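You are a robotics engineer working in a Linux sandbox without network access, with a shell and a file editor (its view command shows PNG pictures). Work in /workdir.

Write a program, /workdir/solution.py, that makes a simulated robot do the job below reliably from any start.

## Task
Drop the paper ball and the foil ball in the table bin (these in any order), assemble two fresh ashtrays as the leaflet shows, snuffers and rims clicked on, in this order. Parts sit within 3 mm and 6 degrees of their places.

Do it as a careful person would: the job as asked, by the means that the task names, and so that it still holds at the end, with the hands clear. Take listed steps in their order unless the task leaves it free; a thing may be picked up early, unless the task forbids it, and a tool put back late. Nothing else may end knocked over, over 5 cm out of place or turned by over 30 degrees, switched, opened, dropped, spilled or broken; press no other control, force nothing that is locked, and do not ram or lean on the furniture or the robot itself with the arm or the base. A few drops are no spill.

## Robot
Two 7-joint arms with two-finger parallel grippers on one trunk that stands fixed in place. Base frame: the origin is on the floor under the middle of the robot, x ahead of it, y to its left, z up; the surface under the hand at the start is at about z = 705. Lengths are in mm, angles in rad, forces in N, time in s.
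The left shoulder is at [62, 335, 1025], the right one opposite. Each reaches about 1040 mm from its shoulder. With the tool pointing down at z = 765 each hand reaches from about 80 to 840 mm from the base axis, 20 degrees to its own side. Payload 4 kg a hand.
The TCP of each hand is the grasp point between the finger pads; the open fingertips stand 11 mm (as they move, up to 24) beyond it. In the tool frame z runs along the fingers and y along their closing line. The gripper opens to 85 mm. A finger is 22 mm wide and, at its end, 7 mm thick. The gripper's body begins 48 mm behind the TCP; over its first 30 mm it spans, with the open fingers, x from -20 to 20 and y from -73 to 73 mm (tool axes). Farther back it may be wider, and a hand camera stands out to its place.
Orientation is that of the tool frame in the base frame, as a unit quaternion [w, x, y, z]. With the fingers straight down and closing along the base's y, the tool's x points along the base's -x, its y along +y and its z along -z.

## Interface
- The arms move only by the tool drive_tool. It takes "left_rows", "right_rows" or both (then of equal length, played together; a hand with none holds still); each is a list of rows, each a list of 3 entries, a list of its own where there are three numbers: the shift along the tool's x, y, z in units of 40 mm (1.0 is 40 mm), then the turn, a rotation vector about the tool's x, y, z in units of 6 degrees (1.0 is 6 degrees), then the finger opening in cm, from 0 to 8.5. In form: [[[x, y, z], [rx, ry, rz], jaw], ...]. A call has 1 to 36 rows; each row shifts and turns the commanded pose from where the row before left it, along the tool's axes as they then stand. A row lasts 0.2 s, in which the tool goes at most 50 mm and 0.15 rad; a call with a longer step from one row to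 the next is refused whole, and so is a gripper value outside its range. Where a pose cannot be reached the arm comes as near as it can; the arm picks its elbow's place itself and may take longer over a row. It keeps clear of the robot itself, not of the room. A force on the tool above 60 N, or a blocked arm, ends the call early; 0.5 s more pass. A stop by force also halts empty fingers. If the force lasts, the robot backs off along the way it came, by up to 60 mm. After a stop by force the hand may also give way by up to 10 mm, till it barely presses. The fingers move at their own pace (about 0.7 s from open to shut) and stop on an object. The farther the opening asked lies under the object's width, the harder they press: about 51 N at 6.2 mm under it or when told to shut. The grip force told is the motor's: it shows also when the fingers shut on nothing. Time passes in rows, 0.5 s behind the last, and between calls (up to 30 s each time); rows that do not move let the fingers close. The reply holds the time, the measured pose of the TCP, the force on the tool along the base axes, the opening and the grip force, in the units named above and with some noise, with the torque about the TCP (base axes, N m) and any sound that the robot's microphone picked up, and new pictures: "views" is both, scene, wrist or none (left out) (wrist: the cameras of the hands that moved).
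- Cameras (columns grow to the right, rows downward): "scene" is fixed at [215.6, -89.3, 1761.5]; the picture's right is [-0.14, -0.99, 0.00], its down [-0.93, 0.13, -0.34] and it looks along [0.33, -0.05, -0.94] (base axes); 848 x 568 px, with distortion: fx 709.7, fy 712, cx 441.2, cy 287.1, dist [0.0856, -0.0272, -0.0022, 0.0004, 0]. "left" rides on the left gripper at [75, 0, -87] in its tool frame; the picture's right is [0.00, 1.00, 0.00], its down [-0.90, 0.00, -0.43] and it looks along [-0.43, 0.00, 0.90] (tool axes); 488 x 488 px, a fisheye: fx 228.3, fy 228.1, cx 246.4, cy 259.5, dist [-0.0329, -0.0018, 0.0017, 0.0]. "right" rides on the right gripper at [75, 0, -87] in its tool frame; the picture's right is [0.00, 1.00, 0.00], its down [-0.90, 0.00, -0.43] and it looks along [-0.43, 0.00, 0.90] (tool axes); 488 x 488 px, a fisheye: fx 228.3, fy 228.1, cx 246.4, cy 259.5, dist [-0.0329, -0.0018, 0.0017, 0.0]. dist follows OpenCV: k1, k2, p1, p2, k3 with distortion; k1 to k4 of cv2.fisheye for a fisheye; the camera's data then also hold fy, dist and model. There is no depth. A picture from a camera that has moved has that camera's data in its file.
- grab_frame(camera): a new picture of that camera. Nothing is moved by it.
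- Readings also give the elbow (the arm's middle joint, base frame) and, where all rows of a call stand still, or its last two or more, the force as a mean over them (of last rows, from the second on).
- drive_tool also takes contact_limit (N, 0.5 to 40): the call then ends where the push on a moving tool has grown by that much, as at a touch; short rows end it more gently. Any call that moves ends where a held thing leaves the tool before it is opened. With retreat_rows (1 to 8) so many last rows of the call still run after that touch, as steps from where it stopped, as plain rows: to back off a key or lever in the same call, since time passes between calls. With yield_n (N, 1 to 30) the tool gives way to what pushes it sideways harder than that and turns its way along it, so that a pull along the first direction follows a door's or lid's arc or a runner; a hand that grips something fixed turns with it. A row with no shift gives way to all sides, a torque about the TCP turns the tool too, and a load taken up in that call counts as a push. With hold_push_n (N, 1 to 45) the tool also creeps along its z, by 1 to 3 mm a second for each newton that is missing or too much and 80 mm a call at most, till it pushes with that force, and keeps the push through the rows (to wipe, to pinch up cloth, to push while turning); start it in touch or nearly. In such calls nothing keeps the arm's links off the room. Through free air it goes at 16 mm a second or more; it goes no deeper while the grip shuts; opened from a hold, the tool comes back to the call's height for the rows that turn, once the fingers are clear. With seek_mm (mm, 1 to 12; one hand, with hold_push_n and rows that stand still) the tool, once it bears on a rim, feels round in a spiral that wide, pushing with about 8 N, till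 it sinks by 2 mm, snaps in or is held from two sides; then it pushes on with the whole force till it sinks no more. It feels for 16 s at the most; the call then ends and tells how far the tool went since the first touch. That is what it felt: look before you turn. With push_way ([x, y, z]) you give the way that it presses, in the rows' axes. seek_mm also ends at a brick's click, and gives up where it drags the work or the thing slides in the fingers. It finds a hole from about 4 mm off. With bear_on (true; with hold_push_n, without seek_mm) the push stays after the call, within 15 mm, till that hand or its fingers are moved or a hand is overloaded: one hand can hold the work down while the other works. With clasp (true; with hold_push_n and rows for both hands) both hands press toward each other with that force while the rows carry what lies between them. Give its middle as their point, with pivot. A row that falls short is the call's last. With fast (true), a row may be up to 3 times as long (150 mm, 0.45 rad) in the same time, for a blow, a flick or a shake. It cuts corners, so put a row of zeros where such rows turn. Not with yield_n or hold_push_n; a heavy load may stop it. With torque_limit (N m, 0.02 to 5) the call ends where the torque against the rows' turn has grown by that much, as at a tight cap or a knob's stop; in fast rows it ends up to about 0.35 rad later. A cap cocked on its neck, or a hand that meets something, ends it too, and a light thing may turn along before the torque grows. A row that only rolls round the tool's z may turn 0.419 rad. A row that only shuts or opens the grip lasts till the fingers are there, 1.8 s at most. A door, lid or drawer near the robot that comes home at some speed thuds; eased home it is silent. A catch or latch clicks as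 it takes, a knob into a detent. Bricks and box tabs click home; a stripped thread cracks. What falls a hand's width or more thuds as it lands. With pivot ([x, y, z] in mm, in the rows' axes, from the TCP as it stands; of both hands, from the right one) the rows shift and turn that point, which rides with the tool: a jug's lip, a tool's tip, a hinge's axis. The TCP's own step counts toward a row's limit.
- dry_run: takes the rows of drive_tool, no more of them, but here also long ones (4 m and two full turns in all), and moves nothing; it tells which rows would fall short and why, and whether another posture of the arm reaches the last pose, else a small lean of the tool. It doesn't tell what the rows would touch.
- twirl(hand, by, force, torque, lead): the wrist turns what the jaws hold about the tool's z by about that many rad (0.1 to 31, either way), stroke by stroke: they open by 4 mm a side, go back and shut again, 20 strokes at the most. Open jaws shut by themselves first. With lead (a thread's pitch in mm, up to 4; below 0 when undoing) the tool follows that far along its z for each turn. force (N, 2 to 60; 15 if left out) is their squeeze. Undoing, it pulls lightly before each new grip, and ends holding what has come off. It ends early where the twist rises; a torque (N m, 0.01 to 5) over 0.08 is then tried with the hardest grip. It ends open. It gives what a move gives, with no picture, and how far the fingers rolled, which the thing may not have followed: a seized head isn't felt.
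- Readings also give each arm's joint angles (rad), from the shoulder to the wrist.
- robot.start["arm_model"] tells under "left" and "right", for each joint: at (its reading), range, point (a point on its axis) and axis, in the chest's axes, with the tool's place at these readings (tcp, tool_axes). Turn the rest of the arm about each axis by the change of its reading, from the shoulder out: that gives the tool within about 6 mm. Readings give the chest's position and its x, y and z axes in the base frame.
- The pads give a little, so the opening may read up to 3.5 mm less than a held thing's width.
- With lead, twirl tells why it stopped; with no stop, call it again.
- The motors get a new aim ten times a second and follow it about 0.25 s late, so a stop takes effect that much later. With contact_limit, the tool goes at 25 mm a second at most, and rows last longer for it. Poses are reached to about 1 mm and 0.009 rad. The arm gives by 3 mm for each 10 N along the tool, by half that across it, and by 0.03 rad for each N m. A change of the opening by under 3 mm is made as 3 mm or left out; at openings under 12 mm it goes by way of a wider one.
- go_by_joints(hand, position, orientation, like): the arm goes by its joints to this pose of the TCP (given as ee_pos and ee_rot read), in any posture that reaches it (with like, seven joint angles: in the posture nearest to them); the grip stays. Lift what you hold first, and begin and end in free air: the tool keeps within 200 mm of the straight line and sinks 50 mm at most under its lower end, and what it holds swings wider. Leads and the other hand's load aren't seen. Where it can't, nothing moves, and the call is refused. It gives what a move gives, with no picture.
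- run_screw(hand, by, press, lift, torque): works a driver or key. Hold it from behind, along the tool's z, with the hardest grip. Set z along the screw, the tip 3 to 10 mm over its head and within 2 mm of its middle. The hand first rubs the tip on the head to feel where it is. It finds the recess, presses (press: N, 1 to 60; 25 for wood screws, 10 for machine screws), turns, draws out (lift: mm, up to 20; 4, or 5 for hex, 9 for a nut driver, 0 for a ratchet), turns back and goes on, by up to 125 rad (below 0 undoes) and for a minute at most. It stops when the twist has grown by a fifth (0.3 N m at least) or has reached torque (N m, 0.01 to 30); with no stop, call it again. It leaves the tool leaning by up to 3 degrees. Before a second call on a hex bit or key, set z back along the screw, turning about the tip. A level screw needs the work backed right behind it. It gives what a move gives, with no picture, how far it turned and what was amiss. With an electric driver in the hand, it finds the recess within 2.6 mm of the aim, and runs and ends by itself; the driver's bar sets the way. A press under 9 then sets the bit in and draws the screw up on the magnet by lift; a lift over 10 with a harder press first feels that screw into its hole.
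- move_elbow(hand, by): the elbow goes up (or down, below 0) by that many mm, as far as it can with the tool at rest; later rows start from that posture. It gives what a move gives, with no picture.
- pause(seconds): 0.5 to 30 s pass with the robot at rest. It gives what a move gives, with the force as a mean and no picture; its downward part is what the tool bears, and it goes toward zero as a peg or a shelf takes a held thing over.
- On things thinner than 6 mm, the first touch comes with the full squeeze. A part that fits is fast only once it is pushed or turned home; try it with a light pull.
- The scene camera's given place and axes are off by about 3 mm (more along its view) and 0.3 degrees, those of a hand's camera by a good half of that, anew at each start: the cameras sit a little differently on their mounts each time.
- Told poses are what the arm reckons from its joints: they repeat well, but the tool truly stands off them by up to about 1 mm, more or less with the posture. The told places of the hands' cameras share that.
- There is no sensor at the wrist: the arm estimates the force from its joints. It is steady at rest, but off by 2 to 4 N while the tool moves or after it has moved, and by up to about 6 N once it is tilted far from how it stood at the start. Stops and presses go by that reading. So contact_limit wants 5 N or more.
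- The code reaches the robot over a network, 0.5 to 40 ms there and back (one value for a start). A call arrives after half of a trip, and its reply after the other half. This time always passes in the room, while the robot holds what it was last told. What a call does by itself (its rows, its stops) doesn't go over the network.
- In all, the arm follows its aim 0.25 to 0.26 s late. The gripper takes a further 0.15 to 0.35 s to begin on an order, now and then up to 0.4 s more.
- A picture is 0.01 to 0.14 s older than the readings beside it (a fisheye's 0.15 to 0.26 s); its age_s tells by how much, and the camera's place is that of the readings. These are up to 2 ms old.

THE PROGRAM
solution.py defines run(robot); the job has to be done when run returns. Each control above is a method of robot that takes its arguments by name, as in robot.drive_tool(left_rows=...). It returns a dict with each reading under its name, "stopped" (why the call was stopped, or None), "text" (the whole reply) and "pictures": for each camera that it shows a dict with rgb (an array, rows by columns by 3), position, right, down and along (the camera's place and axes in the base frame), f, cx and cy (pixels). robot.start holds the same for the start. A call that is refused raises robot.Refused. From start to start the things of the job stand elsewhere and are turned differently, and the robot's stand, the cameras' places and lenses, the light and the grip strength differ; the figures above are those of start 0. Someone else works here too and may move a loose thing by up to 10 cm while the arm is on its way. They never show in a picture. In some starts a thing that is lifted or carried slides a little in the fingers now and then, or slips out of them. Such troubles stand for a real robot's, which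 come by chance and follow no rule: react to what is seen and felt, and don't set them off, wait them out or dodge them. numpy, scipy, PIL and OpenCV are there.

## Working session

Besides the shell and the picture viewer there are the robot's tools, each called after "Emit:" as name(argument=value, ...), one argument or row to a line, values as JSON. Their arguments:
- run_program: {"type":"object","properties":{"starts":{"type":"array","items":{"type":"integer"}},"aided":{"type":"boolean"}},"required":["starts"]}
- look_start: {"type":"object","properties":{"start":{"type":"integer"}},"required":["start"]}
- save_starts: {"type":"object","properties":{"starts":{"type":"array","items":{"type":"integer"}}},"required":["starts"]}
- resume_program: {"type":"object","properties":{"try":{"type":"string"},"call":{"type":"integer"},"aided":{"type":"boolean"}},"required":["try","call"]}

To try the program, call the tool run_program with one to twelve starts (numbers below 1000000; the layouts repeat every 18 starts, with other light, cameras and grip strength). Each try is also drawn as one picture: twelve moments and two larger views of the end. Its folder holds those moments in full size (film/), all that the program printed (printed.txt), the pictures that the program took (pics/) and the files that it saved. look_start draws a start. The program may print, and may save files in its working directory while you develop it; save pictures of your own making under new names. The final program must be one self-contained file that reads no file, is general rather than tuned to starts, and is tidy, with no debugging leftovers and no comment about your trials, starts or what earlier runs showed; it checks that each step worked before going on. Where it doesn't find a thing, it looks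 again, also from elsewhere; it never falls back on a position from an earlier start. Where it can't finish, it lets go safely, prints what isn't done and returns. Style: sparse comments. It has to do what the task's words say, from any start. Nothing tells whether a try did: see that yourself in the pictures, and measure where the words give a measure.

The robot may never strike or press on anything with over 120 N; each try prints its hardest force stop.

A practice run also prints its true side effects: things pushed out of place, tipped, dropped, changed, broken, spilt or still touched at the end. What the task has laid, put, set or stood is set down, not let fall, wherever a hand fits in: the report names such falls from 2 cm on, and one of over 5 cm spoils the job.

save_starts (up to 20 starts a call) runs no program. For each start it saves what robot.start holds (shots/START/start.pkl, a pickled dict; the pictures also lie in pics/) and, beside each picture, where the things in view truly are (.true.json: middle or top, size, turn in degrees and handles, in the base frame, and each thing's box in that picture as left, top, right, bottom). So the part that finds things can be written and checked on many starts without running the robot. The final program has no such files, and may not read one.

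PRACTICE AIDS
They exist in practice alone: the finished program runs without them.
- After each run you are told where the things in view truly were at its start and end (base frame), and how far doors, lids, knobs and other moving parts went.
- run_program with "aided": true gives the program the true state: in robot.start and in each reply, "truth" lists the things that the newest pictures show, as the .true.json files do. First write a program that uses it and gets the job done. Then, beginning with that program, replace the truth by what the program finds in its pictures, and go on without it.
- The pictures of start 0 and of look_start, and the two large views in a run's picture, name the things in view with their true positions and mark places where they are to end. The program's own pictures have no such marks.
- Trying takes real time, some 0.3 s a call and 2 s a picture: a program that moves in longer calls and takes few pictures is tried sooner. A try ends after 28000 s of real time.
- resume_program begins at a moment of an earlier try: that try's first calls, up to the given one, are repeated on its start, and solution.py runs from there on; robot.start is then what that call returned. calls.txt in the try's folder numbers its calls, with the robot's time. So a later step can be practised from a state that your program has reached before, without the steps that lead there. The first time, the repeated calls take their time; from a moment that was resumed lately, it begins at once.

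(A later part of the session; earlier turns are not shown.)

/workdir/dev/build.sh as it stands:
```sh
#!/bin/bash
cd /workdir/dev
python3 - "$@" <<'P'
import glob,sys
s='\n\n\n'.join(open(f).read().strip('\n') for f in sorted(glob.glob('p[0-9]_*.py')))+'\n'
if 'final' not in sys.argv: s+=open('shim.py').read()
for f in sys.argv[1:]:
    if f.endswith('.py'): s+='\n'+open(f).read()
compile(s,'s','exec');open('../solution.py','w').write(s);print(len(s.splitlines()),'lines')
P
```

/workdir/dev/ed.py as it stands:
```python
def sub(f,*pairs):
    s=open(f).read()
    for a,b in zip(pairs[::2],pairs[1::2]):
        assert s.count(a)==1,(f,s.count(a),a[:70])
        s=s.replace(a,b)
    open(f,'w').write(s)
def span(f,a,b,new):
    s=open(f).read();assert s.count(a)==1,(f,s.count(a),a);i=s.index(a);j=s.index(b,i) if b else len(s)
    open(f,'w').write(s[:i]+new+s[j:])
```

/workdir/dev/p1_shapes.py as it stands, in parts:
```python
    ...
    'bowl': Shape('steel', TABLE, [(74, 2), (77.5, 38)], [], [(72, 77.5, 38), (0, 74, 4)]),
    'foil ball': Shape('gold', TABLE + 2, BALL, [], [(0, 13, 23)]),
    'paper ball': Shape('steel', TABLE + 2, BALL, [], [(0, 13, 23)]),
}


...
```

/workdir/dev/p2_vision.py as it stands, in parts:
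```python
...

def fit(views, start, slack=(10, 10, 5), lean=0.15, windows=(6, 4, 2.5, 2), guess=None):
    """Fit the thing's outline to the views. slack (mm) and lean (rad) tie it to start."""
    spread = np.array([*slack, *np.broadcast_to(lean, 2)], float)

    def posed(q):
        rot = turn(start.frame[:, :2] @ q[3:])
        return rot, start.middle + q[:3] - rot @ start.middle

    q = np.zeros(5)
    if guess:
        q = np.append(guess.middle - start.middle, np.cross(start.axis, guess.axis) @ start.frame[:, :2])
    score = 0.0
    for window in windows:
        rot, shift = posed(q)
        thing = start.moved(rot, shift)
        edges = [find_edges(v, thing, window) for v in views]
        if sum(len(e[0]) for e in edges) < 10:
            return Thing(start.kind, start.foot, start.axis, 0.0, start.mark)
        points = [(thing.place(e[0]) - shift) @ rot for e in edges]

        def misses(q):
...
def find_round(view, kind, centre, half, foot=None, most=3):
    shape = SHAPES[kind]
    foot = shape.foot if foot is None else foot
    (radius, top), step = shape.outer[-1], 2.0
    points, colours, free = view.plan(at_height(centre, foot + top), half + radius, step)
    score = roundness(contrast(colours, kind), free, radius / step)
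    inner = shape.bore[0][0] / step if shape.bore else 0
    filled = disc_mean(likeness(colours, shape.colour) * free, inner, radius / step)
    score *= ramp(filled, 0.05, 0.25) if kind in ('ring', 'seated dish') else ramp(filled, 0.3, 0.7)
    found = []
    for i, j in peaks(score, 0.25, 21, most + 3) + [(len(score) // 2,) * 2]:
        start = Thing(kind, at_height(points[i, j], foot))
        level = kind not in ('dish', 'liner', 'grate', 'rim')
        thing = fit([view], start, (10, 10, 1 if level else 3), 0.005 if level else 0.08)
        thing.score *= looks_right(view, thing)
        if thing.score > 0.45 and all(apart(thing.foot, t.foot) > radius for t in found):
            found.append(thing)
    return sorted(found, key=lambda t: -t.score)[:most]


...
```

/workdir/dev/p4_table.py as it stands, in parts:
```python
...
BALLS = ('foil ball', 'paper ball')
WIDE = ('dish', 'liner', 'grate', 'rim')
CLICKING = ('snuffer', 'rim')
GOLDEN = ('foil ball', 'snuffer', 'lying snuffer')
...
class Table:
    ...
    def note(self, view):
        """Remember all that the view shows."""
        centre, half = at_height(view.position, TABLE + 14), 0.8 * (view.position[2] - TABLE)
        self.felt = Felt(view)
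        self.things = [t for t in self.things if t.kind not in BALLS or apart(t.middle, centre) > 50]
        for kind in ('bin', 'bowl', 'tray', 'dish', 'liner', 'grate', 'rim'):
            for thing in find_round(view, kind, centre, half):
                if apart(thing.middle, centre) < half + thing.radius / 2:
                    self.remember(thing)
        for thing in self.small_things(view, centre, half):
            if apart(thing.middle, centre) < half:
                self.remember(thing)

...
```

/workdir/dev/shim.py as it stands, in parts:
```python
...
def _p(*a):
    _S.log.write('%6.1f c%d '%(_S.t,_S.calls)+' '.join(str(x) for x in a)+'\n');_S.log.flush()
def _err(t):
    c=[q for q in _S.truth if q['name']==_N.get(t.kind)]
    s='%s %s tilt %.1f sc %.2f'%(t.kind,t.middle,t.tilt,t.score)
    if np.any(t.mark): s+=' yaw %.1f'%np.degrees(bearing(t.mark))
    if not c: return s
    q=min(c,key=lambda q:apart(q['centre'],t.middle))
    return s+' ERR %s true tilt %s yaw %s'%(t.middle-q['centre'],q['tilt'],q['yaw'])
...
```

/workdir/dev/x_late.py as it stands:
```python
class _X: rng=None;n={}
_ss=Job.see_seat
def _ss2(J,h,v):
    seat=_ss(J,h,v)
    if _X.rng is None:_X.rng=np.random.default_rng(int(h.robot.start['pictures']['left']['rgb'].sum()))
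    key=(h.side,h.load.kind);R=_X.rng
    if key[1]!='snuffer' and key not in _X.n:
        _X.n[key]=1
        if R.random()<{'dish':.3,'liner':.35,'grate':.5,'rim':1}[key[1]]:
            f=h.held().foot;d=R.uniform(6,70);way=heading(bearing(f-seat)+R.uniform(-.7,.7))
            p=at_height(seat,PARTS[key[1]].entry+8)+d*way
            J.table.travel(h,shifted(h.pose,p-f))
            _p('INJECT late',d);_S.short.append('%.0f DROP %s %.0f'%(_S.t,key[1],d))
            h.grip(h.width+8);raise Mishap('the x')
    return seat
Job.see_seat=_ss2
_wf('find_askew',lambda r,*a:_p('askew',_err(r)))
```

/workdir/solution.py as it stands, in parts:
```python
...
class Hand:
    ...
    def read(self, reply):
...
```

```bash
cd /workdir/dev && ./build.sh final && awk 'length>120{print FILENAME": "FNR": "length}' p?_*.py; python3 -m pyflakes ../solution.py 2>&1 | head; python3 - <<'E'
import ast,re,collections
s=open('/workdir/solution.py').read();t=ast.parse(s)
names=set()
for n in ast.walk(t):
    if isinstance(n,(ast.FunctionDef,ast.ClassDef)):names.add(n.name)
    if isinstance(n,ast.Name) and isinstance(n.ctx,ast.Store):names.add(n.id)
    if isinstance(n,ast.Attribute) and isinstance(n.ctx,ast.Store):names.add(n.attr)
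    if isinstance(n,ast.arg):names.add(n.arg)
print([n for n in names if len(re.findall(r'\b%s\b'%n,s))<2])
for f in ast.walk(t):
    if isinstance(f,ast.FunctionDef):
        st={n.id for n in ast.walk(f) if isinstance(n,ast.Name) and isinstance(n.ctx,ast.Store)}|{a.arg for a in f.args.args}
        ld={n.id for n in ast.walk(f) if isinstance(n,ast.Name) and isinstance(n.ctx,ast.Load)}
        if st-ld-{'_','self'}:print(f.name,st-ld)
print(len(re.findall('guess=',s)), [l.strip() for l in s.splitlines() if '#' in l])
E
```

```text
1544 lines
python3.13: No module named pyflakes
[]
1 ['# Round things. outer, bore: (radius, height) corners of the outline;', '# solid: (inner radius, outer radius, top) of the tubes that a hand must miss.', '# ---------------------------------------------------------------- pictures', '(45, 18, 0.85), (58, 16, 0.7), (72, 12, 0.55), (55, 8, 0.3), (80, 0, 0.3))  # outward, upward, tilt', 'red, green, _ = np.log(colours[3:8] + 0.01).mean((0, 1))  # a bore in brass looks redder than its face', '# ---------------------------------------------------------------- hands', '# The hand frame is the tool frame flipped: x toward the camera, y the closing line, z toward the wrist.', '# ---------------------------------------------------------------- the table', '# offset: of the fingers from the axis; tips: their height over the foot; opening, squeeze, width: of the', "# jaws before, asked and holding; entry, inside, rest: the foot's height as it meets the work, once it is", '# surely led by it, and as it sits; period: of its pattern.', 'LEAN = np.radians(35)  # as far as a low hand can lean toward its camera', '# ---------------------------------------------------------------- the job', '# The balls', '# The parts', 'hand.drive(hand.rows([shifted(hand.pose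, -16 * UP)], 0.8))  # the arm gives 3 mm for each 10 N', "self.fetch_part(hand, 'rim')  # it is in the way, and will be put aside", '# A snuffer on its side or on its head']
```

```bash
cd /workdir/dev && python3 - <<'E'
import ast
t=ast.parse(open('/workdir/solution.py').read())
print(max(len(n.args)+len(n.keywords) for n in ast.walk(t) if isinstance(n,ast.Call) and getattr(n.func,'id','')=='fit'))
from ed import *
sub('p2_vision.py',", guess=None):","):",'''    q = np.zeros(5)
    if guess:
        q = np.append(guess.middle - start.middle, np.cross(start.axis, guess.axis) @ start.frame[:, :2])
    score = 0.0
''','''    q, score = np.zeros(5), 0.0
''',"kind not in ('dish', 'liner', 'grate', 'rim')","kind not in WIDE")
sub('p4_table.py',"WIDE = ('dish', 'liner', 'grate', 'rim')\n","","('bin', 'bowl', 'tray', 'dish', 'liner', 'grate', 'rim')","('bin', 'bowl', 'tray', *WIDE)")
sub('p1_shapes.py',"""[(0, 13, 23)]),
}
""","""[(0, 13, 23)]),
}
WIDE = ('dish', 'liner', 'grate', 'rim')
""")
sub('x_late.py',"{'dish':.3,'liner':.35,'grate':.5,'rim':1}","{'dish':.6,'liner':.6,'grate':.5,'rim':.5}","d=R.uniform(6,70)","d=R.uniform(3,12) if R.random()<.35 else R.uniform(12,80)")
E
./build.sh x_late.py
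```

```text
5
1640 lines
```

Emit:
run_program(
  starts=[181,183,185,186,188,193,194,197],
  aided=true,
)

```text
start 181: the program ran to its end; ended at 160 s after 103 calls; force stops 0; side effects: none; picture: runs/024_start181/film.png
truly, at the start (base frame, mm): paper ball middle [755.0, -70.0, 720.0], turned -76.0 degrees; table bin middle [726.0, -280.0, 755.0], turned -86.0 degrees; foil ball middle [748.0, -127.0, 720.0], turned 45.0 degrees; ashtray stand middle [581.0, -104.0, 716.0], turned -87.0 degrees; steel dish middle [493.0, 85.0, 730.0], turned -15.0 degrees; black liner middle [608.0, 102.0, 731.0], turned -90.0 degrees; steel grate middle [633.0, 252.0, 720.0], turned 44.0 degrees; steel dish middle [483.0, -297.0, 730.0], turned -91.0 degrees; black liner middle [601.0, -299.0, 731.0], turned -91.0 degrees; steel grate middle [599.0, -431.0, 720.0], turned -91.0 degrees; brass snuffer middle [534.0, 201.0, 722.0], turned -15.0 degrees; notched rim middle [483.0, 292.0, 719.0], turned 174.0 degrees; brass snuffer middle [544.0, -364.0, 722.0], turned 179.0 degrees; notched rim middle [452.0, -430.0, 720.0], turned -158.0 degrees; green parts board middle [540.0, -364.0, 709.0], turned -91.0 degrees; green parts board middle [548.0, 168.0, 709.0], turned -90.0 degrees
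truly, at the end (base frame, mm): paper ball middle [721.0, -298.0, 721.0], turned -170.0 degrees; table bin middle [726.0, -280.0, 755.0], turned -86.0 degrees; foil ball middle [739.0, -255.0, 719.0], turned -57.0 degrees; ashtray stand middle [581.0, -104.0, 716.0], turned -87.0 degrees; steel dish middle [493.0, 85.0, 730.0], turned -15.0 degrees; black liner middle [608.0, 102.0, 731.0], turned -90.0 degrees; steel grate middle [633.0, 252.0, 720.0], turned 44.0 degrees; steel dish middle [596.0, -199.0, 745.0], turned -50.0 degrees; black liner middle [601.0, -299.0, 731.0], turned -91.0 degrees; steel grate middle [599.0, -431.0, 720.0], turned -91.0 degrees; brass snuffer middle [534.0, 201.0, 722.0], turned -15.0 degrees; notched rim middle [483.0, 292.0, 719.0], turned 174.0 degrees; brass snuffer middle [544.0, -364.0, 722.0], turned 179.0 degrees; notched rim middle [452.0, -430.0, 720.0], turned -158.0 degrees; green parts board middle [540.0, -364.0, 709.0], turned -91.0 degrees; green parts board middle [548.0, 168.0, 709.0], turned -90.0 degrees
"solution.py", line 1552, in _err
    c=[q for q in _S.truth if q['name']==_N.get(t.kind)]
                                                ^^^^^^
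AttributeError: 'list' object has no attribute 'kind'

150 DROP dish 43; 151 M x

start 183: the program ran to its end; ended at 199 s after 132 calls; force stops 0; side effects: none; picture: runs/024_start183/film.png
truly, at the start (base frame, mm): paper ball middle [575.0, -94.0, 720.0], turned -90.0 degrees; table bin middle [579.0, -279.0, 755.0], turned -85.0 degrees; foil ball middle [633.0, -186.0, 716.0], turned 102.0 degrees; ashtray stand middle [420.0, -97.0, 716.0], turned 81.0 degrees; steel dish middle [340.0, 102.0, 730.0], turned -90.0 degrees; black liner middle [509.0, 114.0, 731.0], turned 93.0 degrees; steel grate middle [453.0, 267.0, 720.0], turned -8.0 degrees; steel dish middle [313.0, -317.0, 730.0], turned -46.0 degrees; black liner middle [458.0, -302.0, 731.0], turned -90.0 degrees; steel grate middle [458.0, -434.0, 720.0], turned -90.0 degrees; brass snuffer middle [402.0, 168.0, 722.0], turned -180.0 degrees; notched rim middle [343.0, 234.0, 720.0], turned -180.0 degrees; brass snuffer middle [402.0, -368.0, 722.0], turned -180.0 degrees; notched rim middle [321.0, -479.0, 719.0], turned -128.0 degrees; ashtray middle [598.0, -497.0, 724.0], turned -166.0 degrees; paper scrap middle [604.0, -486.0, 715.0], its own corners [[611.0, -466.0, 717.0], [583.0, -483.0, 709.0], [599.0, -504.0, 710.0], [621.0, -488.0, 710.0]], 100% lying open
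truly, at the end (base frame, mm): paper ball middle [579.0, -273.0, 720.0], turned -143.0 degrees; table bin middle [579.0, -279.0, 755.0], turned -85.0 degrees; foil ball middle [590.0, -250.0, 720.0], turned -118.0 degrees; ashtray stand middle [348.0, -104.0, 716.0], turned 83.0 degrees; steel dish middle [340.0, 102.0, 730.0], turned -90.0 degrees; black liner middle [509.0, 114.0, 731.0], turned 93.0 degrees; steel grate middle [453.0, 267.0, 720.0], turned -8.0 degrees; steel dish middle [317.0, -211.0, 743.0], turned -23.0 degrees; black liner middle [458.0, -302.0, 731.0], turned -90.0 degrees; steel grate middle [458.0, -434.0, 720.0], turned -90.0 degrees; brass snuffer middle [402.0, 168.0, 722.0], turned -180.0 degrees; notched rim middle [343.0, 234.0, 720.0], turned -180.0 degrees; brass snuffer middle [402.0, -368.0, 722.0], turned -180.0 degrees; notched rim middle [321.0, -479.0, 719.0], turned -128.0 degrees; green parts board middle [398.0, -368.0, 709.0], turned -90.0 degrees; green parts board middle [398.0, 168.0, 709.0], turned -90.0 degrees
"solution.py", line 1552, in _err
    c=[q for q in _S.truth if q['name']==_N.get(t.kind)]
                                                ^^^^^^
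AttributeError: 'list' object has no attribute 'kind'

78 M foil ball is not where it was seen; 123 M paper ball is not where it was seen; 183 M stand is not where it was seen; 191 DROP dish 56; 193 M x

start 185: the program ran to its end; ended at 164 s after 109 calls; force stops 0; side effects: none; picture: runs/024_start185/film.png
truly, at the start (base frame, mm): paper ball middle [742.0, -91.0, 720.0], turned -90.0 degrees; table bin middle [734.0, -298.0, 755.0], turned -88.0 degrees; foil ball middle [756.0, -136.0, 720.0], turned 127.0 degrees; ashtray stand middle [573.0, -100.0, 716.0], turned -90.0 degrees; steel dish middle [490.0, 102.0, 730.0], turned -90.0 degrees; black liner middle [641.0, 121.0, 731.0], turned 162.0 degrees; steel grate middle [608.0, 290.0, 720.0], turned -5.0 degrees; steel dish middle [493.0, -315.0, 730.0], turned 20.0 degrees; black liner middle [617.0, -271.0, 731.0], turned 86.0 degrees; steel grate middle [608.0, -434.0, 720.0], turned -90.0 degrees; brass snuffer middle [461.0, 174.0, 722.0], turned -117.0 degrees; notched rim middle [489.0, 263.0, 720.0], turned -160.0 degrees; brass snuffer middle [633.0, -358.0, 722.0], turned -22.0 degrees; notched rim middle [462.0, -496.0, 718.0], turned -123.0 degrees; green parts board middle [548.0, 168.0, 709.0], turned -90.0 degrees; green parts board middle [548.0, -368.0, 709.0], turned -90.0 degrees
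truly, at the end (base frame, mm): paper ball middle [733.0, -332.0, 721.0], turned 132.0 degrees; table bin middle [734.0, -298.0, 755.0], turned -88.0 degrees; foil ball middle [735.0, -269.0, 723.0], turned 4.0 degrees; ashtray stand middle [573.0, -100.0, 716.0], turned -90.0 degrees; steel dish middle [490.0, 102.0, 730.0], turned -90.0 degrees; black liner middle [641.0, 121.0, 731.0], turned 162.0 degrees; steel grate middle [608.0, 290.0, 720.0], turned -5.0 degrees; steel dish middle [598.0, -224.0, 746.0], turned 71.0 degrees; black liner middle [617.0, -271.0, 731.0], turned 86.0 degrees; steel grate middle [608.0, -434.0, 720.0], turned -90.0 degrees; brass snuffer middle [461.0, 174.0, 722.0], turned -117.0 degrees; notched rim middle [489.0, 263.0, 720.0], turned -160.0 degrees; brass snuffer middle [633.0, -358.0, 722.0], turned -22.0 degrees; notched rim middle [462.0, -496.0, 718.0], turned -123.0 degrees; green parts board middle [548.0, -368.0, 709.0], turned -90.0 degrees; shallow used ashtray middle [742.0, -117.0, 717.0], turned -90.0 degrees
"solution.py", line 1552, in _err
    c=[q for q in _S.truth if q['name']==_N.get(t.kind)]
                                                ^^^^^^
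AttributeError: 'list' object has no attribute 'kind'

156 DROP dish 72; 158 M x

start 186: the program ran to its end; ended at 277 s after 201 calls; force stops 0; side effects: none; picture: runs/024_start186/film.png
truly, at the start (base frame, mm): paper ball middle [639.0, 36.0, 720.0], turned -97.0 degrees; table bin middle [638.0, -185.0, 755.0], turned -90.0 degrees; foil ball middle [576.0, -89.0, 716.0], turned -28.0 degrees; ashtray stand middle [448.0, 17.0, 716.0], turned -97.0 degrees; steel dish middle [394.0, 215.0, 730.0], turned -87.0 degrees; black liner middle [512.0, 221.0, 731.0], turned -87.0 degrees; steel grate middle [509.0, 394.0, 720.0], turned -63.0 degrees; steel dish middle [358.0, -186.0, 730.0], turned 99.0 degrees; black liner middle [508.0, -202.0, 731.0], turned -90.0 degrees; steel grate middle [508.0, -334.0, 720.0], turned -90.0 degrees; brass snuffer middle [376.0, 282.0, 722.0], turned -80.0 degrees; notched rim middle [388.0, 389.0, 720.0], turned -7.0 degrees; brass snuffer middle [368.0, -296.0, 722.0], turned 2.0 degrees; notched rim middle [392.0, -387.0, 720.0], turned 156.0 degrees; green parts board middle [448.0, -268.0, 709.0], turned -90.0 degrees; green parts board middle [449.0, 284.0, 709.0], turned -87.0 degrees
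truly, at the end (base frame, mm): paper ball middle [644.0, -219.0, 721.0], turned -177.0 degrees; table bin middle [638.0, -185.0, 755.0], turned -90.0 degrees; foil ball middle [651.0, -164.0, 719.0], turned -48.0 degrees; ashtray stand middle [448.0, 17.0, 716.0], turned -97.0 degrees; steel dish middle [455.0, 72.0, 738.0], turned 172.0 degrees; black liner middle [438.0, 155.0, 749.0], turned -175.0 degrees; steel grate middle [509.0, 394.0, 720.0], turned -63.0 degrees; steel dish middle [441.0, -39.0, 738.0], turned 109.0 degrees; black liner middle [441.0, -38.0, 743.0], turned 0.0 degrees; steel grate middle [508.0, -334.0, 720.0], turned -90.0 degrees; brass snuffer middle [376.0, 282.0, 722.0], turned -80.0 degrees; notched rim middle [388.0, 389.0, 720.0], turned -7.0 degrees; brass snuffer middle [368.0, -296.0, 722.0], turned 2.0 degrees; notched rim middle [392.0, -387.0, 720.0], turned 156.0 degrees; green parts board middle [449.0, 284.0, 709.0], turned -87.0 degrees; green parts board middle [448.0, -268.0, 709.0], turned -90.0 degrees
"solution.py", line 1552, in _err
    c=[q for q in _S.truth if q['name']==_N.get(t.kind)]
                                                ^^^^^^
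AttributeError: 'list' object has no attribute 'kind'

175 DROP dish 7; 176 M x; 269 DROP liner 75; 270 M x

start 188: the program ran to its end; ended at 157 s after 106 calls; force stops 0; side effects: none; picture: runs/024_start188/film.png
truly, at the start (base frame, mm): paper ball middle [530.0, -97.0, 720.0], turned -91.0 degrees; table bin middle [588.0, -285.0, 755.0], turned -90.0 degrees; foil ball middle [505.0, -161.0, 720.0], turned -105.0 degrees; ashtray stand middle [379.0, -99.0, 716.0], turned -91.0 degrees; steel dish middle [340.0, 102.0, 730.0], turned -90.0 degrees; black liner middle [458.0, 102.0, 731.0], turned -90.0 degrees; steel grate middle [489.0, 213.0, 720.0], turned -143.0 degrees; steel dish middle [335.0, -285.0, 730.0], turned -15.0 degrees; black liner middle [458.0, -302.0, 731.0], turned -90.0 degrees; steel grate middle [458.0, -434.0, 720.0], turned -90.0 degrees; brass snuffer middle [402.0, 168.0, 722.0], turned 180.0 degrees; notched rim middle [343.0, 234.0, 720.0], turned 180.0 degrees; brass snuffer middle [402.0, -368.0, 722.0], turned 180.0 degrees; notched rim middle [343.0, -434.0, 720.0], turned 180.0 degrees; green parts board middle [398.0, 168.0, 709.0], turned -90.0 degrees; green parts board middle [398.0, -368.0, 709.0], turned -90.0 degrees
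truly, at the end (base frame, mm): paper ball middle [586.0, -291.0, 721.0], turned -160.0 degrees; table bin middle [588.0, -285.0, 755.0], turned -90.0 degrees; foil ball middle [559.0, -271.0, 722.0], turned -90.0 degrees; ashtray stand middle [379.0, -99.0, 716.0], turned -91.0 degrees; steel dish middle [340.0, 102.0, 730.0], turned -90.0 degrees; black liner middle [458.0, 102.0, 731.0], turned -90.0 degrees; steel grate middle [489.0, 213.0, 720.0], turned -143.0 degrees; steel dish middle [380.0, -162.0, 743.0], turned 56.0 degrees; black liner middle [458.0, -302.0, 731.0], turned -90.0 degrees; steel grate middle [458.0, -434.0, 720.0], turned -90.0 degrees; brass snuffer middle [402.0, 168.0, 722.0], turned 180.0 degrees; notched rim middle [343.0, 234.0, 720.0], turned 180.0 degrees; brass snuffer middle [402.0, -368.0, 722.0], turned 180.0 degrees; notched rim middle [343.0, -434.0, 720.0], turned 180.0 degrees; green parts board middle [398.0, -368.0, 709.0], turned -90.0 degrees; green parts board middle [398.0, 168.0, 709.0], turned -90.0 degrees
"solution.py", line 1552, in _err
    c=[q for q in _S.truth if q['name']==_N.get(t.kind)]
                                                ^^^^^^
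AttributeError: 'list' object has no attribute 'kind'

146 DROP dish 11; 148 M x

start 193: the program ran to its end; ended at 343 s after 236 calls; force stops 0; side effects: none; picture: runs/024_start193/film.png
truly, at the start (base frame, mm): paper ball middle [767.0, -60.0, 720.0], turned -91.0 degrees; table bin middle [720.0, -286.0, 755.0], turned -91.0 degrees; foil ball middle [783.0, -187.0, 716.0], turned 36.0 degrees; ashtray stand middle [573.0, -100.0, 716.0], turned -90.0 degrees; steel dish middle [522.0, 88.0, 730.0], turned -95.0 degrees; black liner middle [646.0, 94.0, 731.0], turned -60.0 degrees; steel grate middle [613.0, 256.0, 720.0], turned -77.0 degrees; steel dish middle [484.0, -291.0, 730.0], turned -91.0 degrees; black liner middle [602.0, -293.0, 731.0], turned -91.0 degrees; steel grate middle [599.0, -425.0, 720.0], turned -91.0 degrees; brass snuffer middle [552.0, 168.0, 722.0], turned 180.0 degrees; notched rim middle [467.0, 221.0, 720.0], turned -113.0 degrees; brass snuffer middle [544.0, -358.0, 722.0], turned 179.0 degrees; notched rim middle [477.0, -452.0, 720.0], turned -118.0 degrees; green parts board middle [540.0, -358.0, 709.0], turned -91.0 degrees; green parts board middle [548.0, 168.0, 709.0], turned -90.0 degrees
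truly, at the end (base frame, mm): paper ball middle [716.0, -348.0, 721.0], turned -169.0 degrees; table bin middle [708.0, -347.0, 755.0], turned -90.0 degrees; foil ball middle [687.0, -370.0, 720.0], turned -156.0 degrees; ashtray stand middle [573.0, -100.0, 716.0], turned -90.0 degrees; steel dish middle [573.0, -45.0, 738.0], turned 145.0 degrees; black liner middle [574.0, -45.0, 743.0], turned -156.0 degrees; steel grate middle [538.0, 17.0, 738.0], turned -123.0 degrees; steel dish middle [573.0, -156.0, 738.0], turned -42.0 degrees; black liner middle [572.0, -156.0, 743.0], turned -11.0 degrees; steel grate middle [573.0, -156.0, 748.0], turned 90.0 degrees; brass snuffer middle [552.0, 168.0, 722.0], turned 180.0 degrees; notched rim middle [467.0, 221.0, 720.0], turned -113.0 degrees; brass snuffer middle [544.0, -358.0, 722.0], turned 179.0 degrees; notched rim middle [477.0, -452.0, 720.0], turned -118.0 degrees; green parts board middle [548.0, 168.0, 709.0], turned -90.0 degrees; green parts board middle [540.0, -358.0, 709.0], turned -91.0 degrees
"solution.py", line 1552, in _err
    c=[q for q in _S.truth if q['name']==_N.get(t.kind)]
                                                ^^^^^^
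AttributeError: 'list' object has no attribute 'kind'

152 DROP dish 3; 153 M x; 180 DROP dish 79; 181 M x; 268 DROP liner 16; 270 M x; 335 DROP grate 57; 337 M x

start 194: the program ran to its end; ended at 205 s after 144 calls; force stops 0; side effects: none; picture: runs/024_start194/film.png
truly, at the start (base frame, mm): paper ball middle [752.0, -122.0, 720.0], turned -58.0 degrees; table bin middle [730.0, -309.0, 755.0], turned -89.0 degrees; foil ball middle [691.0, -120.0, 716.0], turned -163.0 degrees; ashtray stand middle [523.0, -109.0, 716.0], turned -90.0 degrees; steel dish middle [490.0, 102.0, 730.0], turned -90.0 degrees; black liner middle [662.0, 99.0, 730.0], turned 146.0 degrees; steel grate middle [640.0, 287.0, 720.0], turned -178.0 degrees; steel dish middle [486.0, -305.0, 730.0], turned -89.0 degrees; black liner middle [604.0, -304.0, 731.0], turned -89.0 degrees; steel grate middle [605.0, -436.0, 720.0], turned -89.0 degrees; brass snuffer middle [465.0, 175.0, 722.0], turned -46.0 degrees; notched rim middle [486.0, 300.0, 719.0], turned 15.0 degrees; brass snuffer middle [549.0, -371.0, 722.0], turned -179.0 degrees; notched rim middle [478.0, -468.0, 720.0], turned -26.0 degrees; green parts board middle [545.0, -371.0, 709.0], turned -89.0 degrees; green parts board middle [548.0, 168.0, 709.0], turned -90.0 degrees
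truly, at the end (base frame, mm): paper ball middle [736.0, -344.0, 720.0], turned 43.0 degrees; table bin middle [730.0, -309.0, 755.0], turned -89.0 degrees; ashtray stand middle [523.0, -109.0, 716.0], turned -90.0 degrees; steel dish middle [525.0, -48.0, 742.0], turned 178.0 degrees; black liner middle [662.0, 99.0, 730.0], turned 146.0 degrees; steel grate middle [640.0, 287.0, 720.0], turned -178.0 degrees; steel dish middle [524.0, -164.0, 738.0], turned -22.0 degrees; black liner middle [604.0, -304.0, 731.0], turned -89.0 degrees; steel grate middle [605.0, -436.0, 720.0], turned -89.0 degrees; brass snuffer middle [465.0, 175.0, 722.0], turned -46.0 degrees; notched rim middle [486.0, 300.0, 719.0], turned 15.0 degrees; brass snuffer middle [549.0, -371.0, 722.0], turned -179.0 degrees; notched rim middle [478.0, -468.0, 720.0], turned -26.0 degrees; green parts board middle [548.0, 168.0, 709.0], turned -90.0 degrees; green parts board middle [545.0, -371.0, 709.0], turned -89.0 degrees; shallow used ashtray middle [766.0, -144.0, 717.0], turned -58.0 degrees
"solution.py", line 1552, in _err
    c=[q for q in _S.truth if q['name']==_N.get(t.kind)]
                                                ^^^^^^
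AttributeError: 'list' object has no attribute 'kind'

139 M fingers do not get round the dish; 194 DROP dish 9; 196 M x

start 197: the program ran to its end; ended at 161 s after 104 calls; force stops 0; side effects: none; picture: runs/024_start197/film.png
truly, at the start (base frame, mm): paper ball middle [751.0, -42.0, 720.0], turned -61.0 degrees; table bin middle [729.0, -235.0, 755.0], turned -92.0 degrees; foil ball middle [777.0, -87.0, 720.0], turned -61.0 degrees; ashtray stand middle [557.0, -52.0, 716.0], turned -88.0 degrees; steel dish middle [474.0, 140.0, 730.0], turned 86.0 degrees; black liner middle [605.0, 137.0, 731.0], turned 154.0 degrees; steel grate middle [642.0, 289.0, 720.0], turned -88.0 degrees; steel dish middle [490.0, -252.0, 730.0], turned -90.0 degrees; black liner middle [608.0, -252.0, 731.0], turned -90.0 degrees; steel grate middle [608.0, -384.0, 720.0], turned -90.0 degrees; brass snuffer middle [583.0, 214.0, 722.0], turned -176.0 degrees; notched rim middle [454.0, 351.0, 718.0], turned 149.0 degrees; brass snuffer middle [506.0, -340.0, 722.0], turned 53.0 degrees; notched rim middle [493.0, -439.0, 720.0], turned -1.0 degrees; green parts board middle [548.0, -318.0, 709.0], turned -90.0 degrees; green parts board middle [536.0, 222.0, 709.0], turned -89.0 degrees
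truly, at the end (base frame, mm): paper ball middle [738.0, -232.0, 720.0], turned -69.0 degrees; table bin middle [729.0, -235.0, 755.0], turned -92.0 degrees; foil ball middle [742.0, -256.0, 721.0], turned -149.0 degrees; ashtray stand middle [557.0, -52.0, 716.0], turned -88.0 degrees; steel dish middle [474.0, 140.0, 730.0], turned 86.0 degrees; black liner middle [605.0, 137.0, 731.0], turned 154.0 degrees; steel grate middle [642.0, 289.0, 720.0], turned -88.0 degrees; steel dish middle [563.0, -111.0, 742.0], turned 18.0 degrees; black liner middle [608.0, -252.0, 731.0], turned -90.0 degrees; steel grate middle [608.0, -384.0, 720.0], turned -90.0 degrees; brass snuffer middle [583.0, 214.0, 722.0], turned -176.0 degrees; notched rim middle [454.0, 351.0, 718.0], turned 149.0 degrees; brass snuffer middle [506.0, -340.0, 722.0], turned 53.0 degrees; notched rim middle [493.0, -439.0, 720.0], turned -1.0 degrees; green parts board middle [548.0, -318.0, 709.0], turned -90.0 degrees; green parts board middle [536.0, 222.0, 709.0], turned -89.0 degrees
"solution.py", line 1552, in _err
    c=[q for q in _S.truth if q['name']==_N.get(t.kind)]
                                                ^^^^^^
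AttributeError: 'list' object has no attribute 'kind'

150 DROP dish 7; 152 M x
```

```bash
cd /workdir/dev && python3 - <<'E'
from ed import *
sub('x_late.py',"_p('askew',_err(r))","_p('askew',r and _err(max(r,key=lambda t:t.score)))")
E
./build.sh x_late.py
```

```text
1640 lines
```

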